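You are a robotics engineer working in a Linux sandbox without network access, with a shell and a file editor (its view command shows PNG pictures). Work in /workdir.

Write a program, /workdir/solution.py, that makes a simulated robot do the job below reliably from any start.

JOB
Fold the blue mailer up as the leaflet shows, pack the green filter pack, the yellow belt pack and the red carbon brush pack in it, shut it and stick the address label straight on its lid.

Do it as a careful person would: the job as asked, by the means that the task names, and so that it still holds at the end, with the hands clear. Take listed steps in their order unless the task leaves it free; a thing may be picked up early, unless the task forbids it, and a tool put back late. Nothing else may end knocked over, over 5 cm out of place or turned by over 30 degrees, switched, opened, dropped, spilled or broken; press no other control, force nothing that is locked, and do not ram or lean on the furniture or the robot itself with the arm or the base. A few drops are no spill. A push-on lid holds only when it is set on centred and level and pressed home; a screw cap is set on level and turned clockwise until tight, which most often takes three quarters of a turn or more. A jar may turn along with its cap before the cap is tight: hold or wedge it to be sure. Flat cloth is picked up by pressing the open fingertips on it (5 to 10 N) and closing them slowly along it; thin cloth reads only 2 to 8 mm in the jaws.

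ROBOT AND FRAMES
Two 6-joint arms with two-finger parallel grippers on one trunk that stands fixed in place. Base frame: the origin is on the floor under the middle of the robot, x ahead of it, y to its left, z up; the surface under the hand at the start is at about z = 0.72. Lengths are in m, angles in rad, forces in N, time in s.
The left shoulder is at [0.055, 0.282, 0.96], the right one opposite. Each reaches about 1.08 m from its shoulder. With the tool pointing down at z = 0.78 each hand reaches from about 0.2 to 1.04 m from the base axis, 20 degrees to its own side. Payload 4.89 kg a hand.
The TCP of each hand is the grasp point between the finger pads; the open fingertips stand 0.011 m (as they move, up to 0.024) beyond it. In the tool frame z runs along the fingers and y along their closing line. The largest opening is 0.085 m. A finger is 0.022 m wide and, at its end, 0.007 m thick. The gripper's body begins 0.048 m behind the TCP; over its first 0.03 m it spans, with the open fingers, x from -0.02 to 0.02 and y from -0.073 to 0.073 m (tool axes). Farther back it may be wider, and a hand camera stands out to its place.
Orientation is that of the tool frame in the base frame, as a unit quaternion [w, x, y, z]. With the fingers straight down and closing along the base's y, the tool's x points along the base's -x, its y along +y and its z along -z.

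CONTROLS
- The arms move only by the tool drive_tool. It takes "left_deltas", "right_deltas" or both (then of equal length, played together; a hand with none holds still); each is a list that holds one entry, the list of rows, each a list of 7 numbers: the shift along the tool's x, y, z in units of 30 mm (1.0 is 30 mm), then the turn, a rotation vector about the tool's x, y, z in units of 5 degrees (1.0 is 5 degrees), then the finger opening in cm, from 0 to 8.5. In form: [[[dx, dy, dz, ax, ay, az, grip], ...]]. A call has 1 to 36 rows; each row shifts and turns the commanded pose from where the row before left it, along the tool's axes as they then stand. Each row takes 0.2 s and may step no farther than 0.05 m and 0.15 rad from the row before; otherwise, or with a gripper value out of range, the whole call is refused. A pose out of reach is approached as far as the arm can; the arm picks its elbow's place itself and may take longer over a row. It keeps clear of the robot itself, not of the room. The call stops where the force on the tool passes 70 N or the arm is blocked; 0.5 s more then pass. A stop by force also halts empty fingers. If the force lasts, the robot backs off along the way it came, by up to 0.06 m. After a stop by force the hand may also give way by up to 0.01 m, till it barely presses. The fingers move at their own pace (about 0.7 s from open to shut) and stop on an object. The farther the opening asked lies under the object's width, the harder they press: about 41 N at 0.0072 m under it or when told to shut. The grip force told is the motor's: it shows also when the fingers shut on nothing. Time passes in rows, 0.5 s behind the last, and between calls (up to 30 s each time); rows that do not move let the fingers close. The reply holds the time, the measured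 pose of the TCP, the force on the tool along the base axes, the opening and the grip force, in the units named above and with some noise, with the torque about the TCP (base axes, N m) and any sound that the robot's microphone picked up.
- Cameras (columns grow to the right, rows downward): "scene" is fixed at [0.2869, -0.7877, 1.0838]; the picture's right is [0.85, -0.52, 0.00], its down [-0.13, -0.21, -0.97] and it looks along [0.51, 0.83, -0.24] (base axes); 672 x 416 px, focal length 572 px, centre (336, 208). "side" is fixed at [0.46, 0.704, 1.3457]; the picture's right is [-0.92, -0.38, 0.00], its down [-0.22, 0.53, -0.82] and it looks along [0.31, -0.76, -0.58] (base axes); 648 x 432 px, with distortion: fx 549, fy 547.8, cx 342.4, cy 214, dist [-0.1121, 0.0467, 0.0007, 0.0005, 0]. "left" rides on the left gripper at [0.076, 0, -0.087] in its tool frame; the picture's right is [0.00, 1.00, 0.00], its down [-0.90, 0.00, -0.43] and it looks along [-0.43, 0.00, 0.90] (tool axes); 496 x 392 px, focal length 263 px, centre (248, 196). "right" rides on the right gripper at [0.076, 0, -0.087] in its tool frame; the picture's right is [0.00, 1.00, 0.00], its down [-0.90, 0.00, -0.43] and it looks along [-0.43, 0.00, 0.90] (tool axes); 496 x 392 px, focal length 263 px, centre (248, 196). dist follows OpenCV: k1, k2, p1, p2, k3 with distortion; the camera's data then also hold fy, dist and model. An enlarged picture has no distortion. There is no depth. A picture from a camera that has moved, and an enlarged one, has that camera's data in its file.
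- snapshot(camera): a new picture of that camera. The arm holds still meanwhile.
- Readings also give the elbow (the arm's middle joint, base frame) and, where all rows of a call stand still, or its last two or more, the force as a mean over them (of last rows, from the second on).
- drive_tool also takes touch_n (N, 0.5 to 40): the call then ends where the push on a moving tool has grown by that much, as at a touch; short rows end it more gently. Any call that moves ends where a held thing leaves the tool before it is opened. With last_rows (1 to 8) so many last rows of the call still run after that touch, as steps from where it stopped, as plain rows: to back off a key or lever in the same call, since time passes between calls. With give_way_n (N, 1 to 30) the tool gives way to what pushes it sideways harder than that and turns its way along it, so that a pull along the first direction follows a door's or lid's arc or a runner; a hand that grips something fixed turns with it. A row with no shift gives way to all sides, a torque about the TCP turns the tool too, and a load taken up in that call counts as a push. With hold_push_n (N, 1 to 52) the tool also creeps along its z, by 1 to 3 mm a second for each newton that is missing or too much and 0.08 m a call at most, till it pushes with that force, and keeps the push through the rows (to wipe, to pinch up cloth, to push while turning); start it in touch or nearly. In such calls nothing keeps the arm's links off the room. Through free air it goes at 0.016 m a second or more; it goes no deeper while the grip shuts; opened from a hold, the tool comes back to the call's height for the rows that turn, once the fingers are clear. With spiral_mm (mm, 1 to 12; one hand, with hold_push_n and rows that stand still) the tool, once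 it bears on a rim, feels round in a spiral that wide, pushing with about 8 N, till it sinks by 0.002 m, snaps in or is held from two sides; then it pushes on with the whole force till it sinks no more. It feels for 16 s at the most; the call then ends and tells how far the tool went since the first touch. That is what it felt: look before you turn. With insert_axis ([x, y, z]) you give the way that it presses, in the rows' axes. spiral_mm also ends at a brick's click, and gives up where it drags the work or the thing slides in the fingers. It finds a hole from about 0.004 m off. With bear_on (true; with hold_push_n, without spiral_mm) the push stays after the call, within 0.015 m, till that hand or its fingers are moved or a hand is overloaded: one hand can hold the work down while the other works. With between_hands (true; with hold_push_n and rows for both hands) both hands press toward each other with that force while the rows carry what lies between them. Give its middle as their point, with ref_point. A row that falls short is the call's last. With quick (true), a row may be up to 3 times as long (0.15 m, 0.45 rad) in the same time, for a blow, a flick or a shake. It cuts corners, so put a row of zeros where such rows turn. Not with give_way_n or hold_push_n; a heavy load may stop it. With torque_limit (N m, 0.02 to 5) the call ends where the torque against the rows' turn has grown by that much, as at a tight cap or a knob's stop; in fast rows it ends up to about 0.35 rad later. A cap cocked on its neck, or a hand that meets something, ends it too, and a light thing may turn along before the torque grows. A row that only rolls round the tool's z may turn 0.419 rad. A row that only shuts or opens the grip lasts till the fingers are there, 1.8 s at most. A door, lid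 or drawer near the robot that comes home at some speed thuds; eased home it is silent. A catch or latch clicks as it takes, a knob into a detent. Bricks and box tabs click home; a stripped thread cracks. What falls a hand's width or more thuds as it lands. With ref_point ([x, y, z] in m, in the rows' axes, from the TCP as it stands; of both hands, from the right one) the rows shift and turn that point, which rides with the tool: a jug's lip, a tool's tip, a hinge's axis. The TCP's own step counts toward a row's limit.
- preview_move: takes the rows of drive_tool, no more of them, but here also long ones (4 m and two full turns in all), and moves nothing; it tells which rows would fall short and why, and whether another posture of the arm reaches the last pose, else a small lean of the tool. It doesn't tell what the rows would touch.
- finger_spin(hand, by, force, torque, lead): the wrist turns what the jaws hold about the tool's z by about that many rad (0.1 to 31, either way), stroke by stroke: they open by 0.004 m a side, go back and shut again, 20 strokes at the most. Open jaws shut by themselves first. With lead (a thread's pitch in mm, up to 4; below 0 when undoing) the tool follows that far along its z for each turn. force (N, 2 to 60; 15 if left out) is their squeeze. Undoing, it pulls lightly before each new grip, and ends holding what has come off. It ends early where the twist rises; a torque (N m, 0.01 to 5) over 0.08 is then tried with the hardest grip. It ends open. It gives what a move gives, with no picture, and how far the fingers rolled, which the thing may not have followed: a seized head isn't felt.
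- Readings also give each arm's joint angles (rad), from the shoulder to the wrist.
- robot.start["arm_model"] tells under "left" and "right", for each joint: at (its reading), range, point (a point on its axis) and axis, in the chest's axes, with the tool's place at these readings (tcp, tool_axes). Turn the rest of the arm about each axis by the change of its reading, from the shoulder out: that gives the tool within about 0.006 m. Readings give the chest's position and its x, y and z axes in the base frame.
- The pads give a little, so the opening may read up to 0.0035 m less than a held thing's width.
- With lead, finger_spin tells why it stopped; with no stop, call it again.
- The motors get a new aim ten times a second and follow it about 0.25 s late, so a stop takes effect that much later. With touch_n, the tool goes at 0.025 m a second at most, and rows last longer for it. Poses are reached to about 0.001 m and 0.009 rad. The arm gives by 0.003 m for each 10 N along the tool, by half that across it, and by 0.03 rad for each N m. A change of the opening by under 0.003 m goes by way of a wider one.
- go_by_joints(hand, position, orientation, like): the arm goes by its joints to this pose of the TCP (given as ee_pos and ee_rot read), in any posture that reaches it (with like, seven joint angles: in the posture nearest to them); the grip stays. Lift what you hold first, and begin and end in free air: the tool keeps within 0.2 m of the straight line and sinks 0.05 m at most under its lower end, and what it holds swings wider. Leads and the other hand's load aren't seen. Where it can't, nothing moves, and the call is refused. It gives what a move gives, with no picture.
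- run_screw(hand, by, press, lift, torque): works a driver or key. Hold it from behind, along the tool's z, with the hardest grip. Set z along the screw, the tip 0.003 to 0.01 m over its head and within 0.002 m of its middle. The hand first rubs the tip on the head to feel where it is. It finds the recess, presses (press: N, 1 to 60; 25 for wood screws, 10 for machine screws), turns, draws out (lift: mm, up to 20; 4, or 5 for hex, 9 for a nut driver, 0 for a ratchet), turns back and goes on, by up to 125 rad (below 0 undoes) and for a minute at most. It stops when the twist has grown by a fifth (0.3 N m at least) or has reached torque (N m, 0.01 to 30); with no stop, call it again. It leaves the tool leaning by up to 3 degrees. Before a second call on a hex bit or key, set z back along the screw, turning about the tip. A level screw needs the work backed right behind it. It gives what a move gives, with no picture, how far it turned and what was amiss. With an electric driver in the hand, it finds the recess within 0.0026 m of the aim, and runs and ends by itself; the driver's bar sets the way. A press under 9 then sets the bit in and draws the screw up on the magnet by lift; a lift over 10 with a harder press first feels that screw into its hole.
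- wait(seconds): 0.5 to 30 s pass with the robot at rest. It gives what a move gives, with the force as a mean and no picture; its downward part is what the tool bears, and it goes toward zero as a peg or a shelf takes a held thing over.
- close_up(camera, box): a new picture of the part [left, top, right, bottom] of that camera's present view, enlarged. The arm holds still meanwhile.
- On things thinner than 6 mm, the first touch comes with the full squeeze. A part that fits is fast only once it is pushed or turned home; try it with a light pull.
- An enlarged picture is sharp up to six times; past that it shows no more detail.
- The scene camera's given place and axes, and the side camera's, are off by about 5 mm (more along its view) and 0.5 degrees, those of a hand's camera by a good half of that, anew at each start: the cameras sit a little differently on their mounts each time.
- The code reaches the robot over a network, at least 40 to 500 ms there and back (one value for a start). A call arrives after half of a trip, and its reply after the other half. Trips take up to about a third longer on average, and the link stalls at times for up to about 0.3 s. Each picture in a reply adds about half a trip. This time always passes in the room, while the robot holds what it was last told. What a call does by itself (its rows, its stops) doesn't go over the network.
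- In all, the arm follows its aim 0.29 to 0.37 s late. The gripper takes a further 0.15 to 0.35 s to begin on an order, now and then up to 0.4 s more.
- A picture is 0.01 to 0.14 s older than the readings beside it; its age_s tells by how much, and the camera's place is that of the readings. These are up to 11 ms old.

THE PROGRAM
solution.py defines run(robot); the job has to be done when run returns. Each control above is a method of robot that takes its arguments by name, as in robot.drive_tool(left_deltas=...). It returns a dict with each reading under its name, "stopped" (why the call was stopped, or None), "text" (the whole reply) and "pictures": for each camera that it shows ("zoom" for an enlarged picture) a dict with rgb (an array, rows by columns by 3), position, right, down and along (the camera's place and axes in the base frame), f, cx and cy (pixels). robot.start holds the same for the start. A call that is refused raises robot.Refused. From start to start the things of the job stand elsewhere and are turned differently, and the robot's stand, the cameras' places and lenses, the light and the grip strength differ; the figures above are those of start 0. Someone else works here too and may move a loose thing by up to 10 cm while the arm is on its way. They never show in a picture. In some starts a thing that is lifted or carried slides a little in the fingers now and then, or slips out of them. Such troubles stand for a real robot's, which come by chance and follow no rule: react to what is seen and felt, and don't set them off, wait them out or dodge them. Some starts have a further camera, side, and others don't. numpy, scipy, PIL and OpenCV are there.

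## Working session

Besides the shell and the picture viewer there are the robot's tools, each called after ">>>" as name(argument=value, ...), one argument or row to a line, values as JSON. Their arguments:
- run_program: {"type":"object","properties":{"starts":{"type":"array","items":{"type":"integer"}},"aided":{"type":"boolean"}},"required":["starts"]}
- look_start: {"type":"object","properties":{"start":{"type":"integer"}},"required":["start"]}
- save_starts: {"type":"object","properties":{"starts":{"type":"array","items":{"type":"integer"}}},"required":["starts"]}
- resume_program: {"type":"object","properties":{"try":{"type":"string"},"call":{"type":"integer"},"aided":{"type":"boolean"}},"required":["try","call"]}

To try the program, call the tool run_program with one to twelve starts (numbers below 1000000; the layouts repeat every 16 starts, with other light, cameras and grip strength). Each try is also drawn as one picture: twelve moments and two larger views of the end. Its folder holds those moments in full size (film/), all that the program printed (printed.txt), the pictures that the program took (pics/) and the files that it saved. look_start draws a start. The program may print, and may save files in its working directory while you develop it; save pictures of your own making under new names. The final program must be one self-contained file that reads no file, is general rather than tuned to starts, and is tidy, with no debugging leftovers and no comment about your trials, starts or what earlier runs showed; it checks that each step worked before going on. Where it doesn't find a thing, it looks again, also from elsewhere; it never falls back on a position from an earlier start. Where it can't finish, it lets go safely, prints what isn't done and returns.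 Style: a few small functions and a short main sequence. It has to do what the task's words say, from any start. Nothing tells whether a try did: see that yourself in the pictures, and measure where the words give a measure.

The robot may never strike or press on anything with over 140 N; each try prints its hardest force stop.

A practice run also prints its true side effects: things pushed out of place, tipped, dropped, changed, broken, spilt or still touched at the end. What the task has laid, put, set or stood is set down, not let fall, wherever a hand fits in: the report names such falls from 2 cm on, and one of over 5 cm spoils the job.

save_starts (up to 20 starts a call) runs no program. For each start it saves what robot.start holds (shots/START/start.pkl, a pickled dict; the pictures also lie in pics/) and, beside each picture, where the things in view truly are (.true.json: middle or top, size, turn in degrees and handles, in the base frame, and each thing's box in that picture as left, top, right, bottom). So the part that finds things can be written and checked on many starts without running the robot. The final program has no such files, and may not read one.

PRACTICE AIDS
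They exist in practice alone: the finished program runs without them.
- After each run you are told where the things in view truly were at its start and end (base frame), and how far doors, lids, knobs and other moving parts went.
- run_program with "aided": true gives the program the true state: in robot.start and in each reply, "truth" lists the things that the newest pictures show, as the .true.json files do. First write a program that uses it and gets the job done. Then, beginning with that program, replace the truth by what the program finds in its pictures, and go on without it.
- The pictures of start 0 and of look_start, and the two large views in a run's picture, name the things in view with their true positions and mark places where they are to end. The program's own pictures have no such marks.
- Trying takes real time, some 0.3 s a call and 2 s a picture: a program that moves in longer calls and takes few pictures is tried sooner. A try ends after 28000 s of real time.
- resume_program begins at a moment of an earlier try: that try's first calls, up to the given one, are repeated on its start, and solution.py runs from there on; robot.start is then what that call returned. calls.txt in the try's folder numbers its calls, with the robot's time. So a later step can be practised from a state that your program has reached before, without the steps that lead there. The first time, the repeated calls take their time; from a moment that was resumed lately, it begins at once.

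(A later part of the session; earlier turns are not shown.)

>>> run_program(
  starts=[204,205,206,207,208,209,210,211],
)

```text
start 204: the program ran to its end; ended at 916 s after 390 calls; force stops 0; side effects: none; picture: runs/099_start204/film.png
truly, at the start (base frame, m): blue mailer middle [0.576, -0.161, 0.721], turned -57.0 degrees; green filter pack middle [0.604, 0.229, 0.729], turned -31.0 degrees; blue mailer inside top [0.579, -0.159, 0.723], turned -57.0 degrees; yellow belt pack middle [0.575, 0.094, 0.728], turned 116.0 degrees; red carbon brush pack middle [0.346, 0.036, 0.729], turned 64.0 degrees; address label middle [0.873, -0.241, 0.795], turned -62.0 degrees; blue mailer right front ear middle [0.571, -0.306, 0.721], turned to -0.0 degrees (shut 90.0, open 0.0); blue mailer right outer wall middle [0.648, -0.269, 0.721], turned to -0.0 degrees (shut 90.0, open 0.0); blue mailer right wall top middle [0.667, -0.298, 0.721], turned to 0.0 degrees (shut 90.0, open 0.0); blue mailer front wall middle [0.505, -0.207, 0.721], turned to 0.0 degrees (shut 90.0, open 0.0); blue mailer right inner wall middle [0.686, -0.327, 0.721], turned to 0.0 degrees (shut 90.0, open 0.0); blue mailer right back ear middle [0.711, -0.214, 0.721], turned to 0.0 degrees (shut 90.0, open 0.0); blue mailer back wall middle [0.647, -0.114, 0.721], turned to -0.0 degrees (shut 90.0, open 0.0); blue mailer left inner wall middle [0.467, 0.006, 0.721], turned to 0.0 degrees (shut 90.0, open 0.0); blue mailer left back ear middle [0.581, -0.016, 0.721], turned to 0.0 degrees (shut 90.0, open 0.0); blue mailer left lid wing middle [0.656, 0.024, 0.721], turned to 0.0 degrees (shut 90.0, open 0.0)
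truly, at the end (base frame, m): blue mailer middle [0.562, -0.209, 0.721], turned -50.0 degrees; green filter pack middle [0.567, -0.21, 0.732], turned 39.0 degrees; blue mailer inside top [0.565, -0.207, 0.723], turned -50.0 degrees; yellow belt pack middle [0.527, -0.163, 0.731], turned -139.0 degrees; red carbon brush pack middle [0.601, -0.252, 0.732], turned -141.0 degrees; address label middle [0.576, -0.223, 0.784], turned -51.0 degrees; blue mailer left wall top middle [0.501, -0.136, 0.784], turned to 91.7 degrees (shut 90.0, open 0.0); blue mailer right wall top middle [0.623, -0.283, 0.785], turned to 89.1 degrees (shut 90.0, open 0.0); blue mailer left lid wing middle [0.508, -0.142, 0.759], turned to 90.3 degrees (shut 90.0, open 0.0); blue mailer left front ear middle [0.478, -0.155, 0.752], turned to 89.5 degrees (shut 90.0, open 0.0); blue mailer left outer wall middle [0.499, -0.133, 0.753], turned to 89.6 degrees (shut 90.0, open 0.0); blue mailer right front ear middle [0.599, -0.302, 0.752], turned to 89.5 degrees (shut 90.0, open 0.0); blue mailer right lid wing middle [0.617, -0.274, 0.759], turned to 94.6 degrees (shut 90.0, open 0.0); blue mailer right outer wall middle [0.625, -0.285, 0.753], turned to 89.6 degrees (shut 90.0, open 0.0); blue mailer left inner wall middle [0.504, -0.139, 0.753], turned to 87.6 degrees (shut 90.0, open 0.0); blue mailer right inner wall middle [0.62, -0.28, 0.754], turned to 90.2 degrees (shut 90.0, open 0.0)
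truly, parts that move: blue mailer right front ear turns from 90 (shut) to 0 (open) degrees: -0 at the start, -43.5 to 166 on the way, 89.5 at the end; blue mailer right outer wall turns from 90 (shut) to 0 (open) degrees: -0 at the start, -0.1 to 90.5 on the way, 89.6 at the end; blue mailer right wall top turns from 90 (shut) to 0 (open) degrees: 0 at the start, -0.3 to 90.6 on the way, 89.1 at the end; blue mailer front wall turns from 90 (shut) to 0 (open) degrees: 0 at the start, 0 to 150.9 on the way, 89.1 at the end; blue mailer right inner wall turns from 90 (shut) to 0 (open) degrees: 0 at the start, 0 to 109.3 on the way, 90.2 at the end; blue mailer right back ear turns from 90 (shut) to 0 (open) degrees: 0 at the start, -33.9 to 157.5 on the way, 89.5 at the end; blue mailer back wall turns from 90 (shut) to 0 (open) degrees: -0 at the start, -0 to 149.6 on the way, 91.2 at the end; blue mailer left inner wall turns from 90 (shut) to 0 (open) degrees: 0 at the start, 0 to 109.8 on the way, 87.6 at the end
The mailer is folded, packed, shut and labelled.

start 205: the program ran to its end; ended at 899 s after 376 calls; force stops 0; side effects: none; picture: runs/099_start205/film.png
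truly, at the start (base frame, m): blue mailer middle [0.757, -0.003, 0.721], turned -101.0 degrees; green filter pack middle [0.711, 0.273, 0.729], turned 153.0 degrees; blue mailer inside top [0.761, -0.004, 0.723], turned -101.0 degrees; yellow belt pack middle [0.933, 0.309, 0.728], turned 33.0 degrees; red carbon brush pack middle [0.749, 0.366, 0.729], turned -96.0 degrees; address label middle [0.897, -0.288, 0.795], turned -98.0 degrees; blue mailer right front ear middle [0.652, -0.103, 0.721], turned to -0.0 degrees (shut 90.0, open 0.0); blue mailer right wall top middle [0.725, -0.165, 0.721], turned to 0.0 degrees (shut 90.0, open 0.0); blue mailer right outer wall middle [0.732, -0.131, 0.721], turned to -0.0 degrees (shut 90.0, open 0.0); blue mailer right inner wall middle [0.719, -0.198, 0.721], turned to 0.0 degrees (shut 90.0, open 0.0); blue mailer front wall middle [0.673, 0.013, 0.721], turned to 0.0 degrees (shut 90.0, open 0.0); blue mailer right back ear middle [0.816, -0.135, 0.721], turned to 0.0 degrees (shut 90.0, open 0.0); blue mailer back wall middle [0.84, -0.019, 0.721], turned to -0.0 degrees (shut 90.0, open 0.0); blue mailer right lid wing middle [0.901, -0.143, 0.721], turned to 0.0 degrees (shut 90.0, open 0.0); blue mailer left front ear middle [0.697, 0.129, 0.721], turned to -0.0 degrees (shut 90.0, open 0.0); blue mailer left inner wall middle [0.795, 0.192, 0.721], turned to 0.0 degrees (shut 90.0, open 0.0)
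truly, at the end (base frame, m): blue mailer middle [0.692, -0.048, 0.721], turned -92.0 degrees; green filter pack middle [0.694, -0.102, 0.732], turned -180.0 degrees; blue mailer inside top [0.696, -0.048, 0.723], turned -92.0 degrees; yellow belt pack middle [0.697, -0.044, 0.731], turned -2.0 degrees; address label middle [0.692, -0.069, 0.784], turned -92.0 degrees; blue mailer right wall top middle [0.688, -0.143, 0.785], turned to 87.9 degrees (shut 90.0, open 0.0); blue mailer left wall top middle [0.696, 0.047, 0.784], turned to 91.2 degrees (shut 90.0, open 0.0); blue mailer left lid wing middle [0.697, 0.039, 0.759], turned to 90.3 degrees (shut 90.0, open 0.0); blue mailer left front ear middle [0.665, 0.048, 0.752], turned to 89.5 degrees (shut 90.0, open 0.0); blue mailer right lid wing middle [0.69, -0.134, 0.759], turned to 92.6 degrees (shut 90.0, open 0.0); blue mailer right front ear middle [0.658, -0.142, 0.752], turned to 89.5 degrees (shut 90.0, open 0.0); blue mailer left outer wall middle [0.696, 0.05, 0.753], turned to 89.6 degrees (shut 90.0, open 0.0); blue mailer right outer wall middle [0.688, -0.147, 0.753], turned to 89.6 degrees (shut 90.0, open 0.0); blue mailer right inner wall middle [0.689, -0.14, 0.754], turned to 91.4 degrees (shut 90.0, open 0.0); blue mailer left inner wall middle [0.696, 0.043, 0.753], turned to 88.1 degrees (shut 90.0, open 0.0); blue mailer right back ear middle [0.718, -0.144, 0.751], turned to 89.5 degrees (shut 90.0, open 0.0)
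truly, parts that move: blue mailer right front ear turns from 90 (shut) to 0 (open) degrees: -0 at the start, -40.8 to 170 on the way, 89.5 at the end; blue mailer right wall top turns from 90 (shut) to 0 (open) degrees: 0 at the start, -0.4 to 89.5 on the way, 87.9 at the end; blue mailer right outer wall turns from 90 (shut) to 0 (open) degrees: -0 at the start, -0.1 to 90.5 on the way, 89.6 at the end; blue mailer right inner wall turns from 90 (shut) to 0 (open) degrees: 0 at the start, 0 to 109.5 on the way, 91.4 at the end; blue mailer front wall turns from 90 (shut) to 0 (open) degrees: 0 at the start, 0 to 150.3 on the way, 89.1 at the end; blue mailer right back ear turns from 90 (shut) to 0 (open) degrees: 0 at the start, -30.3 to 155.5 on the way, 89.5 at the end; blue mailer back wall turns from 90 (shut) to 0 (open) degrees: -0 at the start, -0 to 149.1 on the way, 91.1 at the end; blue mailer right lid wing turns from 90 (shut) to 0 (open) degrees: 0 at the start, 0 to 162 on the way, 92.6 at the end
Trouble: the tuck does not curl in
The mailer is folded, packed, shut and labelled.

start 206: the program ran to its end; ended at 1096 s after 392 calls; force stops 0; side effects: none; picture: runs/099_start206/film.png
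truly, at the start (base frame, m): blue mailer middle [0.732, 0.098, 0.721], turned -74.0 degrees; green filter pack middle [0.871, 0.426, 0.729], turned 87.0 degrees; blue mailer inside top [0.736, 0.099, 0.723], turned -74.0 degrees; yellow belt pack middle [0.669, 0.439, 0.728], turned -99.0 degrees; red carbon brush pack middle [0.819, 0.322, 0.729], turned 169.0 degrees; address label middle [0.771, -0.206, 0.795], turned -113.0 degrees; blue mailer right front ear middle [0.683, -0.038, 0.721], turned to -0.0 degrees (shut 90.0, open 0.0); blue mailer left inner wall middle [0.678, 0.29, 0.721], turned to 0.0 degrees (shut 90.0, open 0.0); blue mailer right outer wall middle [0.767, -0.027, 0.721], turned to -0.0 degrees (shut 90.0, open 0.0); blue mailer right wall top middle [0.776, -0.06, 0.721], turned to 0.0 degrees (shut 90.0, open 0.0); blue mailer front wall middle [0.65, 0.076, 0.721], turned to 0.0 degrees (shut 90.0, open 0.0); blue mailer right inner wall middle [0.786, -0.093, 0.721], turned to 0.0 degrees (shut 90.0, open 0.0); blue mailer left wall top middle [0.688, 0.257, 0.721], turned to 0.0 degrees (shut 90.0, open 0.0); blue mailer left outer wall middle [0.697, 0.224, 0.721], turned to -0.0 degrees (shut 90.0, open 0.0); label feeder middle [0.815, -0.225, 0.757], turned -113.0 degrees; blue mailer right back ear middle [0.844, 0.007, 0.721], turned to 0.0 degrees (shut 90.0, open 0.0)
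truly, at the end (base frame, m): blue mailer middle [0.661, 0.154, 0.721], turned -99.0 degrees; green filter pack middle [0.665, 0.157, 0.732], turned -9.0 degrees; blue mailer inside top [0.665, 0.153, 0.723], turned -99.0 degrees; yellow belt pack middle [0.654, 0.1, 0.731], turned 171.0 degrees; red carbon brush pack middle [0.67, 0.21, 0.732], turned 172.0 degrees; address label middle [0.659, 0.137, 0.785], turned -99.0 degrees; blue mailer left wall top middle [0.676, 0.248, 0.785], turned to 87.9 degrees (shut 90.0, open 0.0); blue mailer right wall top middle [0.647, 0.059, 0.784], turned to 91.5 degrees (shut 90.0, open 0.0); blue mailer left lid wing middle [0.676, 0.239, 0.76], turned to 91.1 degrees (shut 90.0, open 0.0); blue mailer right lid wing middle [0.65, 0.07, 0.76], turned to 95.5 degrees (shut 90.0, open 0.0); blue mailer left front ear middle [0.646, 0.252, 0.752], turned to 89.5 degrees (shut 90.0, open 0.0); blue mailer right front ear middle [0.617, 0.064, 0.752], turned to 89.5 degrees (shut 90.0, open 0.0); blue mailer left outer wall middle [0.676, 0.251, 0.753], turned to 89.6 degrees (shut 90.0, open 0.0); blue mailer right outer wall middle [0.646, 0.056, 0.753], turned to 89.6 degrees (shut 90.0, open 0.0); blue mailer left inner wall middle [0.675, 0.244, 0.754], turned to 91.4 degrees (shut 90.0, open 0.0); blue mailer right inner wall middle [0.647, 0.063, 0.753], turned to 87.9 degrees (shut 90.0, open 0.0)
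truly, parts that move: blue mailer right front ear turns from 90 (shut) to 0 (open) degrees: -0 at the start, -37.3 to 168 on the way, 89.5 at the end; blue mailer left inner wall turns from 90 (shut) to 0 (open) degrees: 0 at the start, 0 to 109.5 on the way, 91.4 at the end; blue mailer right outer wall turns from 90 (shut) to 0 (open) degrees: -0 at the start, -0 to 90.5 on the way, 89.6 at the end; blue mailer right wall top turns from 90 (shut) to 0 (open) degrees: 0 at the start, -0.3 to 93.5 on the way, 91.5 at the end; blue mailer front wall turns from 90 (shut) to 0 (open) degrees: 0 at the start, 0 to 149.3 on the way, 89.1 at the end; blue mailer right inner wall turns from 90 (shut) to 0 (open) degrees: 0 at the start, 0 to 109.8 on the way, 87.9 at the end; blue mailer left wall top turns from 90 (shut) to 0 (open) degrees: 0 at the start, 0 to 92.3 on the way, 87.9 at the end; blue mailer left outer wall turns from 90 (shut) to 0 (open) degrees: -0 at the start, -0.1 to 90.4 on the way, 89.6 at the end
The mailer is folded, packed, shut and labelled.

start 207: the program ran to its end; ended at 946 s after 368 calls; force stops 0; side effects: none; picture: runs/099_start207/film.png
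truly, at the start (base frame, m): blue mailer middle [0.713, -0.056, 0.721], turned -79.0 degrees; green filter pack middle [0.773, 0.216, 0.729], turned 50.0 degrees; blue mailer inside top [0.717, -0.055, 0.723], turned -79.0 degrees; yellow belt pack middle [0.983, 0.263, 0.728], turned -132.0 degrees; red carbon brush pack middle [1.004, 0.14, 0.729], turned -107.0 degrees; address label middle [0.859, -0.393, 0.795], turned -90.0 degrees; blue mailer right wall top middle [0.745, -0.217, 0.721], turned to 0.0 degrees (shut 90.0, open 0.0); blue mailer right inner wall middle [0.751, -0.251, 0.721], turned to 0.0 degrees (shut 90.0, open 0.0); blue mailer right front ear middle [0.654, -0.188, 0.721], turned to -0.0 degrees (shut 90.0, open 0.0); blue mailer right outer wall middle [0.738, -0.183, 0.721], turned to -0.0 degrees (shut 90.0, open 0.0); blue mailer right back ear middle [0.818, -0.156, 0.721], turned to 0.0 degrees (shut 90.0, open 0.0); blue mailer front wall middle [0.63, -0.072, 0.721], turned to -0.0 degrees (shut 90.0, open 0.0); blue mailer back wall middle [0.797, -0.039, 0.721], turned to -0.0 degrees (shut 90.0, open 0.0); label feeder middle [0.907, -0.393, 0.757], turned -90.0 degrees; blue mailer left inner wall middle [0.675, 0.14, 0.721], turned to 0.0 degrees (shut 90.0, open 0.0); blue mailer right lid wing middle [0.9, -0.131, 0.721], turned to 0.0 degrees (shut 90.0, open 0.0)
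truly, at the end (base frame, m): blue mailer middle [0.706, -0.097, 0.721], turned -94.0 degrees; blue mailer inside top [0.71, -0.097, 0.723], turned -94.0 degrees; yellow belt pack middle [0.713, -0.041, 0.731], turned 177.0 degrees; red carbon brush pack middle [0.708, -0.094, 0.732], turned 176.0 degrees; address label middle [0.708, -0.112, 0.784], turned -94.0 degrees; blue mailer left wall top middle [0.714, -0.002, 0.784], turned to 91.6 degrees (shut 90.0, open 0.0); blue mailer right wall top middle [0.699, -0.192, 0.785], turned to 87.0 degrees (shut 90.0, open 0.0); blue mailer left front ear middle [0.683, 0.0, 0.752], turned to 89.5 degrees (shut 90.0, open 0.0); blue mailer left lid wing middle [0.714, -0.011, 0.759], turned to 92.3 degrees (shut 90.0, open 0.0); blue mailer left outer wall middle [0.714, 0.001, 0.753], turned to 89.6 degrees (shut 90.0, open 0.0); blue mailer right front ear middle [0.669, -0.19, 0.752], turned to 89.5 degrees (shut 90.0, open 0.0); blue mailer right outer wall middle [0.699, -0.195, 0.753], turned to 89.6 degrees (shut 90.0, open 0.0); blue mailer right lid wing middle [0.701, -0.182, 0.759], turned to 95.1 degrees (shut 90.0, open 0.0); blue mailer left inner wall middle [0.713, -0.006, 0.753], turned to 87.7 degrees (shut 90.0, open 0.0); blue mailer right inner wall middle [0.699, -0.188, 0.754], turned to 92.3 degrees (shut 90.0, open 0.0); blue mailer left back ear middle [0.743, -0.004, 0.751], turned to 89.5 degrees (shut 90.0, open 0.0)
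truly, parts that move: blue mailer right wall top turns from 90 (shut) to 0 (open) degrees: 0 at the start, -0.4 to 88.4 on the way, 87 at the end; blue mailer right inner wall turns from 90 (shut) to 0 (open) degrees: 0 at the start, 0 to 106.8 on the way, 92.3 at the end; blue mailer right front ear turns from 90 (shut) to 0 (open) degrees: -0 at the start, -42.8 to 167.7 on the way, 89.5 at the end; blue mailer right outer wall turns from 90 (shut) to 0 (open) degrees: -0 at the start, -0.1 to 90.5 on the way, 89.6 at the end; blue mailer right back ear turns from 90 (shut) to 0 (open) degrees: 0 at the start, -33.4 to 156 on the way, 89.5 at the end; blue mailer front wall turns from 90 (shut) to 0 (open) degrees: -0 at the start, -0 to 150.7 on the way, 89.1 at the end; blue mailer back wall turns from 90 (shut) to 0 (open) degrees: -0 at the start, -0 to 149.5 on the way, 91.1 at the end; blue mailer left inner wall turns from 90 (shut) to 0 (open) degrees: 0 at the start, 0 to 107.2 on the way, 87.7 at the end
The mailer is folded, packed, shut and labelled.

start 208: the program ran to its end; ended at 896 s after 368 calls; force stops 0; side effects: none; picture: runs/099_start208/film.png
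truly, at the start (base frame, m): blue mailer middle [0.676, -0.041, 0.721], turned -92.0 degrees; green filter pack middle [0.752, 0.267, 0.729], turned -176.0 degrees; blue mailer inside top [0.68, -0.041, 0.723], turned -92.0 degrees; yellow belt pack middle [0.934, 0.267, 0.728], turned 32.0 degrees; red carbon brush pack middle [0.905, 0.148, 0.729], turned -23.0 degrees; address label middle [0.806, -0.305, 0.795], turned -128.0 degrees; blue mailer right inner wall middle [0.667, -0.239, 0.721], turned to 0.0 degrees (shut 90.0, open 0.0); blue mailer left inner wall middle [0.684, 0.158, 0.721], turned to 0.0 degrees (shut 90.0, open 0.0); blue mailer right wall top middle [0.669, -0.205, 0.721], turned to 0.0 degrees (shut 90.0, open 0.0); blue mailer left wall top middle [0.683, 0.124, 0.721], turned to 0.0 degrees (shut 90.0, open 0.0); blue mailer right outer wall middle [0.67, -0.17, 0.721], turned to -0.0 degrees (shut 90.0, open 0.0); blue mailer right front ear middle [0.587, -0.155, 0.721], turned to -0.0 degrees (shut 90.0, open 0.0); label feeder middle [0.844, -0.335, 0.757], turned -128.0 degrees; blue mailer left outer wall middle [0.682, 0.089, 0.721], turned to -0.0 degrees (shut 90.0, open 0.0); blue mailer right back ear middle [0.754, -0.163, 0.721], turned to 0.0 degrees (shut 90.0, open 0.0); blue mailer left front ear middle [0.597, 0.081, 0.721], turned to -0.0 degrees (shut 90.0, open 0.0)
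truly, at the end (base frame, m): blue mailer middle [0.651, -0.018, 0.721], turned -97.0 degrees; green filter pack middle [0.647, -0.072, 0.732], turned 172.0 degrees; blue mailer inside top [0.655, -0.019, 0.723], turned -97.0 degrees; yellow belt pack middle [0.656, -0.013, 0.731], turned -7.0 degrees; red carbon brush pack middle [0.66, 0.037, 0.732], turned -6.0 degrees; address label middle [0.651, -0.037, 0.784], turned -97.0 degrees; blue mailer right wall top middle [0.639, -0.113, 0.785], turned to 89.2 degrees (shut 90.0, open 0.0); blue mailer left wall top middle [0.662, 0.076, 0.784], turned to 92.8 degrees (shut 90.0, open 0.0); blue mailer right lid wing middle [0.642, -0.104, 0.759], turned to 90.9 degrees (shut 90.0, open 0.0); blue mailer right front ear middle [0.609, -0.109, 0.752], turned to 89.5 degrees (shut 90.0, open 0.0); blue mailer left lid wing middle [0.662, 0.067, 0.759], turned to 92.6 degrees (shut 90.0, open 0.0); blue mailer left front ear middle [0.632, 0.08, 0.752], turned to 89.5 degrees (shut 90.0, open 0.0); blue mailer right outer wall middle [0.639, -0.116, 0.753], turned to 89.6 degrees (shut 90.0, open 0.0); blue mailer left outer wall middle [0.662, 0.08, 0.753], turned to 89.6 degrees (shut 90.0, open 0.0); blue mailer right inner wall middle [0.64, -0.109, 0.754], turned to 90.1 degrees (shut 90.0, open 0.0); blue mailer left inner wall middle [0.662, 0.073, 0.753], turned to 86.6 degrees (shut 90.0, open 0.0)
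truly, parts that move: blue mailer right inner wall turns from 90 (shut) to 0 (open) degrees: 0 at the start, 0 to 107.3 on the way, 90.1 at the end; blue mailer left inner wall turns from 90 (shut) to 0 (open) degrees: 0 at the start, 0 to 109.7 on the way, 86.6 at the end; blue mailer right wall top turns from 90 (shut) to 0 (open) degrees: 0 at the start, -0.4 to 90.3 on the way, 89.2 at the end; blue mailer left wall top turns from 90 (shut) to 0 (open) degrees: 0 at the start, 0 to 98 on the way, 92.8 at the end; blue mailer right outer wall turns from 90 (shut) to 0 (open) degrees: -0 at the start, -0 to 90.5 on the way, 89.6 at the end; blue mailer right front ear turns from 90 (shut) to 0 (open) degrees: -0 at the start, -32.7 to 165.5 on the way, 89.5 at the end; blue mailer left outer wall turns from 90 (shut) to 0 (open) degrees: -0 at the start, -0.1 to 90.4 on the way, 89.6 at the end; blue mailer right back ear turns from 90 (shut) to 0 (open) degrees: 0 at the start, -33.4 to 157.8 on the way, 89.5 at the end
The mailer is folded, packed, shut and labelled.

start 209: the program ran to its end; ended at 888 s after 387 calls; force stops 0; side effects: none; picture: runs/099_start209/film.png
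truly, at the start (base frame, m): blue mailer middle [0.741, -0.013, 0.721], turned -69.0 degrees; green filter pack middle [0.719, 0.281, 0.729], turned 59.0 degrees; blue mailer inside top [0.745, -0.012, 0.723], turned -69.0 degrees; yellow belt pack middle [0.877, 0.22, 0.728], turned 165.0 degrees; red carbon brush pack middle [0.879, 0.302, 0.729], turned 55.0 degrees; address label middle [0.92, -0.245, 0.795], turned -100.0 degrees; blue mailer left inner wall middle [0.671, 0.173, 0.721], turned to 0.0 degrees (shut 90.0, open 0.0); blue mailer right front ear middle [0.705, -0.154, 0.721], turned to -0.0 degrees (shut 90.0, open 0.0); blue mailer left wall top middle [0.683, 0.141, 0.721], turned to 0.0 degrees (shut 90.0, open 0.0); blue mailer right wall top middle [0.8, -0.168, 0.721], turned to 0.0 degrees (shut 90.0, open 0.0); blue mailer right inner wall middle [0.812, -0.2, 0.721], turned to 0.0 degrees (shut 90.0, open 0.0); blue mailer right outer wall middle [0.787, -0.135, 0.721], turned to -0.0 degrees (shut 90.0, open 0.0); blue mailer left outer wall middle [0.696, 0.108, 0.721], turned to -0.0 degrees (shut 90.0, open 0.0); blue mailer left front ear middle [0.621, 0.068, 0.721], turned to -0.0 degrees (shut 90.0, open 0.0); blue mailer front wall middle [0.662, -0.043, 0.721], turned to -0.0 degrees (shut 90.0, open 0.0); blue mailer left back ear middle [0.778, 0.127, 0.721], turned to 0.0 degrees (shut 90.0, open 0.0)
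truly, at the end (base frame, m): blue mailer middle [0.711, -0.038, 0.721], turned -88.0 degrees; green filter pack middle [0.715, -0.089, 0.732], turned 0.0 degrees; blue mailer inside top [0.715, -0.038, 0.723], turned -88.0 degrees; yellow belt pack middle [0.708, 0.016, 0.731], turned -176.0 degrees; red carbon brush pack middle [0.711, -0.034, 0.732], turned 2.0 degrees; address label middle [0.713, -0.059, 0.784], turned -87.0 degrees; blue mailer right wall top middle [0.714, -0.133, 0.785], turned to 88.7 degrees (shut 90.0, open 0.0); blue mailer left wall top middle [0.707, 0.057, 0.784], turned to 92.0 degrees (shut 90.0, open 0.0); blue mailer right lid wing middle [0.715, -0.124, 0.759], turned to 92.7 degrees (shut 90.0, open 0.0); blue mailer right front ear middle [0.684, -0.135, 0.752], turned to 89.5 degrees (shut 90.0, open 0.0); blue mailer left lid wing middle [0.708, 0.048, 0.759], turned to 92.0 degrees (shut 90.0, open 0.0); blue mailer left front ear middle [0.676, 0.055, 0.752], turned to 89.5 degrees (shut 90.0, open 0.0); blue mailer right outer wall middle [0.715, -0.137, 0.753], turned to 89.6 degrees (shut 90.0, open 0.0); blue mailer left outer wall middle [0.706, 0.06, 0.753], turned to 89.6 degrees (shut 90.0, open 0.0); blue mailer right inner wall middle [0.714, -0.13, 0.754], turned to 90.6 degrees (shut 90.0, open 0.0); blue mailer left inner wall middle [0.707, 0.053, 0.753], turned to 87.3 degrees (shut 90.0, open 0.0)
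truly, parts that move: blue mailer left inner wall turns from 90 (shut) to 0 (open) degrees: 0 at the start, 0 to 109.8 on the way, 87.3 at the end; blue mailer right front ear turns from 90 (shut) to 0 (open) degrees: -0 at the start, -41.9 to 167.5 on the way, 89.5 at the end; blue mailer left wall top turns from 90 (shut) to 0 (open) degrees: 0 at the start, 0 to 93.4 on the way, 92 at the end; blue mailer right wall top turns from 90 (shut) to 0 (open) degrees: 0 at the start, -0.3 to 90 on the way, 88.7 at the end; blue mailer right inner wall turns from 90 (shut) to 0 (open) degrees: 0 at the start, 0 to 100.1 on the way, 90.6 at the end; blue mailer right outer wall turns from 90 (shut) to 0 (open) degrees: -0 at the start, -0.1 to 90.5 on the way, 89.6 at the end; blue mailer left outer wall turns from 90 (shut) to 0 (open) degrees: -0 at the start, -0 to 90.4 on the way, 89.6 at the end; blue mailer left front ear turns from 90 (shut) to 0 (open) degrees: -0 at the start, -41.9 to 164.1 on the way, 89.5 at the end
The mailer is folded, packed, shut and labelled.

start 210: the program ran to its end; ended at 862 s after 368 calls; force stops 0; side effects: none; picture: runs/099_start210/film.png
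truly, at the start (base frame, m): blue mailer middle [0.745, 0.058, 0.721], turned -127.0 degrees; green filter pack middle [0.79, 0.37, 0.729], turned 119.0 degrees; blue mailer inside top [0.748, 0.055, 0.723], turned -127.0 degrees; yellow belt pack middle [0.92, 0.256, 0.728], turned 121.0 degrees; red carbon brush pack middle [1.009, 0.125, 0.729], turned -59.0 degrees; address label middle [0.83, -0.299, 0.795], turned -95.0 degrees; blue mailer right inner wall middle [0.625, -0.101, 0.721], turned to 0.0 degrees (shut 90.0, open 0.0); blue mailer right wall top middle [0.646, -0.074, 0.721], turned to 0.0 degrees (shut 90.0, open 0.0); blue mailer right outer wall middle [0.667, -0.046, 0.721], turned to -0.0 degrees (shut 90.0, open 0.0); blue mailer right front ear middle [0.607, 0.013, 0.721], turned to -0.0 degrees (shut 90.0, open 0.0); blue mailer right back ear middle [0.74, -0.087, 0.721], turned to 0.0 degrees (shut 90.0, open 0.0); blue mailer left front ear middle [0.75, 0.202, 0.721], turned to -0.0 degrees (shut 90.0, open 0.0); blue mailer front wall middle [0.677, 0.109, 0.721], turned to 0.0 degrees (shut 90.0, open 0.0); blue mailer right lid wing middle [0.813, -0.132, 0.721], turned to 0.0 degrees (shut 90.0, open 0.0); blue mailer back wall middle [0.813, 0.006, 0.721], turned to -0.0 degrees (shut 90.0, open 0.0); blue mailer left wall top middle [0.844, 0.189, 0.721], turned to 0.0 degrees (shut 90.0, open 0.0)
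truly, at the end (base frame, m): blue mailer middle [0.706, 0.061, 0.721], turned -94.0 degrees; green filter pack middle [0.708, 0.007, 0.732], turned 176.0 degrees; yellow belt pack middle [0.711, 0.118, 0.731], turned 177.0 degrees; red carbon brush pack middle [0.708, 0.064, 0.732], turned -4.0 degrees; address label middle [0.707, 0.043, 0.784], turned -95.0 degrees; blue mailer left wall top middle [0.713, 0.156, 0.785], turned to 88.6 degrees (shut 90.0, open 0.0); blue mailer right wall top middle [0.7, -0.034, 0.785], turned to 86.4 degrees (shut 90.0, open 0.0); blue mailer left front ear middle [0.682, 0.158, 0.752], turned to 89.5 degrees (shut 90.0, open 0.0); blue mailer right lid wing middle [0.702, -0.026, 0.759], turned to 89.2 degrees (shut 90.0, open 0.0); blue mailer left lid wing middle [0.714, 0.147, 0.759], turned to 92.6 degrees (shut 90.0, open 0.0); blue mailer right front ear middle [0.67, -0.032, 0.752], turned to 89.5 degrees (shut 90.0, open 0.0); blue mailer left outer wall middle [0.713, 0.159, 0.753], turned to 89.6 degrees (shut 90.0, open 0.0); blue mailer right outer wall middle [0.7, -0.037, 0.753], turned to 89.6 degrees (shut 90.0, open 0.0); blue mailer left inner wall middle [0.712, 0.152, 0.754], turned to 90.7 degrees (shut 90.0, open 0.0); blue mailer right inner wall middle [0.7, -0.03, 0.754], turned to 92.9 degrees (shut 90.0, open 0.0); blue mailer right back ear middle [0.73, -0.036, 0.751], turned to 89.5 degrees (shut 90.0, open 0.0)
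truly, parts that move: blue mailer right inner wall turns from 90 (shut) to 0 (open) degrees: 0 at the start, 0 to 109.8 on the way, 92.9 at the end; blue mailer right wall top turns from 90 (shut) to 0 (open) degrees: 0 at the start, -0.4 to 87.9 on the way, 86.4 at the end; blue mailer right outer wall turns from 90 (shut) to 0 (open) degrees: -0 at the start, -0 to 90.4 on the way, 89.6 at the end; blue mailer right front ear turns from 90 (shut) to 0 (open) degrees: -0 at the start, -54.3 to 164.1 on the way, 89.5 at the end; blue mailer right back ear turns from 90 (shut) to 0 (open) degrees: 0 at the start, -32.6 to 157.1 on the way, 89.5 at the end; blue mailer left front ear turns from 90 (shut) to 0 (open) degrees: -0 at the start, -54.3 to 162.6 on the way, 89.5 at the end; blue mailer front wall turns from 90 (shut) to 0 (open) degrees: 0 at the start, 0 to 153.9 on the way, 89.1 at the end; blue mailer right lid wing turns from 90 (shut) to 0 (open) degrees: 0 at the start, 0 to 159.4 on the way, 89.2 at the end
The mailer is folded, packed, shut and labelled.

start 211: the program ran to its end; ended at 900 s after 362 calls; force stops 0; side effects: none; picture: runs/099_start211/film.png
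truly, at the start (base frame, m): blue mailer middle [0.711, 0.025, 0.721], turned -114.0 degrees; green filter pack middle [0.737, 0.313, 0.729], turned 150.0 degrees; blue mailer inside top [0.715, 0.023, 0.723], turned -114.0 degrees; yellow belt pack middle [1.025, 0.352, 0.728], turned 100.0 degrees; red carbon brush pack middle [0.957, 0.2, 0.729], turned -137.0 degrees; address label middle [0.909, -0.281, 0.795], turned -94.0 degrees; blue mailer right inner wall middle [0.631, -0.157, 0.721], turned to 0.0 degrees (shut 90.0, open 0.0); blue mailer left inner wall middle [0.791, 0.207, 0.721], turned to 0.0 degrees (shut 90.0, open 0.0); blue mailer right wall top middle [0.645, -0.126, 0.721], turned to 0.0 degrees (shut 90.0, open 0.0); blue mailer left front ear middle [0.682, 0.167, 0.721], turned to -0.0 degrees (shut 90.0, open 0.0); blue mailer left wall top middle [0.777, 0.176, 0.721], turned to 0.0 degrees (shut 90.0, open 0.0); blue mailer right outer wall middle [0.659, -0.094, 0.721], turned to -0.0 degrees (shut 90.0, open 0.0); blue mailer right back ear middle [0.74, -0.117, 0.721], turned to 0.0 degrees (shut 90.0, open 0.0); blue mailer left outer wall middle [0.763, 0.144, 0.721], turned to -0.0 degrees (shut 90.0, open 0.0); blue mailer right front ear middle [0.587, -0.05, 0.721], turned to -0.0 degrees (shut 90.0, open 0.0); blue mailer right lid wing middle [0.821, -0.144, 0.721], turned to 0.0 degrees (shut 90.0, open 0.0)
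truly, at the end (base frame, m): blue mailer middle [0.668, 0.031, 0.721], turned -93.0 degrees; green filter pack middle [0.666, -0.019, 0.732], turned 176.0 degrees; blue mailer inside top [0.672, 0.031, 0.723], turned -93.0 degrees; yellow belt pack middle [0.667, 0.035, 0.731], turned 176.0 degrees; red carbon brush pack middle [0.675, 0.087, 0.732], turned 178.0 degrees; address label middle [0.909, -0.281, 0.795], turned -94.0 degrees; blue mailer left lid wing middle [0.743, 0.114, 0.84], turned to 89.7 degrees (shut 90.0, open 0.0); blue mailer right lid wing middle [0.733, -0.057, 0.84], turned to 97.2 degrees (shut 90.0, open 0.0); blue mailer left wall top middle [0.674, 0.126, 0.784], turned to 91.9 degrees (shut 90.0, open 0.0); blue mailer right wall top middle [0.663, -0.064, 0.785], turned to 87.6 degrees (shut 90.0, open 0.0); blue mailer left front ear middle [0.644, 0.127, 0.752], turned to 89.5 degrees (shut 90.0, open 0.0); blue mailer right front ear middle [0.633, -0.062, 0.752], turned to 89.5 degrees (shut 90.0, open 0.0); blue mailer left outer wall middle [0.674, 0.129, 0.753], turned to 89.5 degrees (shut 90.0, open 0.0); blue mailer right outer wall middle [0.662, -0.068, 0.753], turned to 89.5 degrees (shut 90.0, open 0.0); blue mailer tuck flap middle [0.771, 0.025, 0.895], turned to 63.3 degrees (shut 90.0, open 0.0); blue mailer right inner wall middle [0.663, -0.06, 0.754], turned to 91.8 degrees (shut 90.0, open 0.0)
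truly, parts that move: blue mailer right inner wall turns from 90 (shut) to 0 (open) degrees: 0 at the start, 0 to 107.2 on the way, 91.8 at the end; blue mailer left inner wall turns from 90 (shut) to 0 (open) degrees: 0 at the start, 0 to 109.1 on the way, 87.5 at the end; blue mailer right wall top turns from 90 (shut) to 0 (open) degrees: 0 at the start, -0.4 to 91.9 on the way, 87.6 at the end; blue mailer left front ear turns from 90 (shut) to 0 (open) degrees: -0 at the start, -48.8 to 165.9 on the way, 89.5 at the end; blue mailer left wall top turns from 90 (shut) to 0 (open) degrees: 0 at the start, 0 to 94.8 on the way, 91.9 at the end; blue mailer right outer wall turns from 90 (shut) to 0 (open) degrees: -0 at the start, -0 to 90.5 on the way, 89.5 at the end; blue mailer right back ear turns from 90 (shut) to 0 (open) degrees: 0 at the start, -32.7 to 157.4 on the way, 89.4 at the end; blue mailer left outer wall turns from 90 (shut) to 0 (open) degrees: -0 at the start, -0.1 to 90.4 on the way, 89.5 at the end
Trouble: the tuck is not in the fingers
Trouble: the tuck is not in the fingers
Trouble: the tuck is not in the fingers
Not done: fold the tuck; tuck the lid in; press the lid shut; peel the label; lay the label on the lid; press the label down
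```

```bash
cd /workdir; cat src/h_shut.py; tail -60 runs/099_start211/calls.txt | cut -c1-220; ls runs/099_start211/pics | tail -40
```

```text
# ---------------------------------------------------------------- shutting the lid

def brace(cell, side):
    """Hold the mailer down by the top of a side wall, clear of the lid and of the other hand."""
    top = Pose(vec(-4, side * 103.3, 64), lean(0, side * 26, -side * 90), 62)
    cell.move(side, top.by(0, side * 70, 60), top.by(0, side * 8, 15), *[top.by(0, 0, 6)] * 2, top.by(0, 0, -16).slow(3), rest=1)


def release_brace(cell, side):
    cell.move(side, cell.where(side).by(0, side * 30, 80), lookout(side))


def behind_wing(side, angle, sag):
    along, push = vec(-sin(angle), side * cos(angle), 0), vec(-cos(angle), -side * sin(angle), 0)
    axes = lean(ramp(angle, [-15, 30, 150], [10, -10, -28]), side * ramp(angle, [90, 150], [50, 30]))
    hinge = vec(ramp(angle, [-20, 0, 30, 70, 130], [66, 58, 48, 55, 69]) + sag, side * 87.5, 0)
    pose = pushing(hinge + 42 * along, push, along, axes)
    return pose.by(0, 0, 117 - pose.tip[2])


def fold_wing(cell, side):
    other_folded = cell.angles.get(HAND[-side] + " wing", 0) > 45
    (brace if other_folded else grip_wall)(cell, -side)
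    sag = 2 * max(89 - cell.angles["back"], 0)
    inward, outward = ([behind_wing(side, angle, sag) for angle in sweep] for sweep in (span(-22, 150, 9), span(150, 65, 14)))
    cell.move(side, inward[0].by(-60, side * 90, 30), inward[0].by(0, side * 50, 15), *inward, rest=8)
    cell.move(side, *outward, outward[-1].by(-40, side * 50, 40))
    (release_brace if other_folded else release_wall)(cell, -side)


def lid_edge(rise):
    """The middle of the crease between lid and tuck when the lid stands this far above level."""
    return vec(WALL_U - 104 * cos(rise), 0, 65.3 + 104 * sin(rise))


def lid_rise(cell):
    return 180 - cell.angles["back"] - cell.angles.get("lid", 0)


def on_tuck(rise, slant=76):
    """Pinching the tuck, which slants forward from the vertical, with the lid at this rise."""
    return Pose(lid_edge(rise) + (3, -50, 0) + 28 * vec(-sin(slant), 0, cos(slant)), lean(-slant, 0, 90))


def fold_tuck(cell):
    """Turn the tuck forward, and tip the lid back to fold it far over."""
    rise = lid_rise(cell)
    slant = np.clip(cell.angles.get("tuck", 0) + 90 - rise, -10, 76)
    grip, free = on_tuck(rise, slant), on_tuck(90).open(30)
    turning = [on_tuck(ramp(t, [0, 0.5, 1], [rise, 112, 150]), ramp(t, [0, 0.7], [slant, 76])) for t in span(0, 1, 0.035)]
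    brace(cell, LEFT)
    cell.move(RIGHT, grip.back(60).by(-70, -140, 0).open(60), grip.back(60).open(60),
              *map(grip.open, (60, 40, 25, 15, 8, 0, 0)), rest=2)
    check_pinch(cell, RIGHT, "tuck")
    cell.move(RIGHT, *turning, rest=7)
    check_pinch(cell, RIGHT, "tuck")
    cell.move(RIGHT, *map(on_tuck, span(150, 85, 5)), *map(free.open, (0, 10, 20, 30, 30)),
              free.back(50).slow(15), free.back(50).by(-10, -60, 60))
    release_brace(cell, LEFT)


def on_lid(rise):
    return lid_edge(rise) + 33 * vec(cos(rise), 0, -sin(rise)) + CARD / 2 * vec(sin(rise), 0, cos(rise)) + (0, 15, 0)


def astride_lid(rise, tuck):
    """One fingertip on the lid and one on the tuck."""
    droop = tuck - rise
    low = lid_edge(rise) - 36 * vec(cos(droop), 0, sin(droop)) + CARD / 2 * vec(-sin(droop), 0, cos(droop)) + (0, 15, 0)
    line = on_lid(rise) - low
    return Pose(low + line / 2, lean(-np.degrees(np.arctan2(line[2], line[0])), 0, 90), np.linalg.norm(line))


def lowering_lid(rise):
    turn, gap = ramp(rise, [17, 26], [10, 34]), ramp(rise, [17, 26], [48, 40])
    return Pose(on_lid(rise) - gap / 2 * vec(cos(turn), 0, sin(turn)), lean(-turn, 0, 90), gap)


def tuck_lid_in(cell):
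    """Bring the lid down with the tuck curled in behind the front wall."""
    draw = [Pose(lid_edge(rise) + (-30, 15, -12), lean(ramp(rise, [58, 75, 98], [15, 10, 0]), 0, 90), 85)
            for rise in span(max(lid_rise(cell), 55) + 6, 58, 5)]
    curl = [astride_lid(ramp(tuck, [74, 84, 118], [49.5, 45, 37]), tuck) for tuck in span(74, 118, 4)]
    free = lowering_lid(8).by(0, 0, 25)
    brace(cell, LEFT)
    cell.move(RIGHT, draw[0].by(0, -150, 70), draw[0].by(0, 0, 65), *draw, draw[-1].by(3, 0, -3).open(60), rest=4)
    cell.move(RIGHT, curl[0].slow(6), *curl, rest=5)
    if cell.gap(RIGHT) > curl[-1].gap + 6:
        raise Trouble("the tuck does not curl in")
    cell.move(RIGHT, *[astride_lid(rise, 118) for rise in span(37, 26, 2)], rest=2)
    cell.move(RIGHT, *map(lowering_lid, span(26, 8, 1.5)), rest=2)
    cell.move(RIGHT, free.slow(5), *[free.open(85)] * 4, free.by(0, -80, 75).open(85))
    release_brace(cell, LEFT)


def press_lid(cell):
    """Press the lid home, lift the finger and feel whether it has stayed down."""
    top = Pose(vec(-32, 0, RIM), lean(0, 0, 90))
    cell.move(RIGHT, top.by(0, -30, 80), top.by(0, 0, 45), top.by(0, 0, 28).slow(10), rest=1)
    cell.move(RIGHT, top.by(0, 0, -7).slow(3), rest=6, touch_n=22)
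    cell.move(RIGHT, top.by(0, 0, 25).slow(5), rest=3)
    cell.move(RIGHT, top.by(0, 0, -1).slow(3), touch_n=1.5)
    height = cell.box.local(cell.hand(RIGHT).tip)[2]
    cell.move(RIGHT, top.by(0, 0, 30).slow(8), top.by(0, -60, 100))
    if height > RIM + 3:
        raise Trouble("the lid does not stay shut")
303 720.7 s drive_tool
304 722.9 s drive_tool
305 726.4 s drive_tool
306 726.8 s snapshot
307 727.2 s snapshot
308 730.8 s drive_tool
309 731.2 s snapshot
310 731.6 s snapshot
311 735.2 s drive_tool
312 742.5 s drive_tool
313 751.7 s drive_tool
314 752.8 s drive_tool
315 755.8 s drive_tool
316 759.5 s drive_tool
317 762.8 s drive_tool
318 763.1 s snapshot
319 763.5 s snapshot
320 767.2 s drive_tool
321 767.5 s snapshot
322 768.0 s snapshot
323 771.5 s drive_tool
324 778.5 s drive_tool
325 785.0 s drive_tool
326 793.2 s drive_tool
327 794.4 s drive_tool
328 797.7 s drive_tool
329 801.0 s drive_tool
330 805.2 s drive_tool
331 805.5 s snapshot
332 806.0 s snapshot
333 809.8 s drive_tool
334 810.1 s snapshot
335 810.5 s snapshot
336 814.0 s drive_tool
337 821.6 s drive_tool
338 828.7 s drive_tool
339 836.8 s drive_tool
340 838.0 s drive_tool
341 841.4 s drive_tool
342 844.5 s drive_tool
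343 848.7 s drive_tool
344 849.0 s snapshot
345 849.4 s snapshot
346 853.2 s drive_tool
347 853.5 s snapshot
348 853.9 s snapshot
349 857.5 s drive_tool
350 864.2 s drive_tool
351 870.9 s drive_tool
352 879.1 s drive_tool
353 880.3 s drive_tool
354 883.7 s drive_tool
355 887.0 s drive_tool
356 891.1 s drive_tool
357 891.4 s snapshot
358 891.9 s snapshot
359 895.6 s drive_tool
360 895.9 s snapshot
361 896.3 s snapshot
362 899.8 s drive_tool
354_left.json
354_left.png
355_right.json
355_right.png
357_left.json
357_left.png
358_right.json
358_right.png
367_left.json
367_left.png
368_right.json
368_right.png
370_left.json
370_left.png
371_right.json
371_right.png
381_left.json
381_left.png
382_right.json
382_right.png
384_left.json
384_left.png
385_right.json
385_right.png
395_left.json
395_left.png
396_right.json
396_right.png
398_left.json
398_left.png
399_right.json
399_right.png
409_left.json
409_left.png
410_right.json
410_right.png
412_left.json
412_left.png
413_right.json
413_right.png
```

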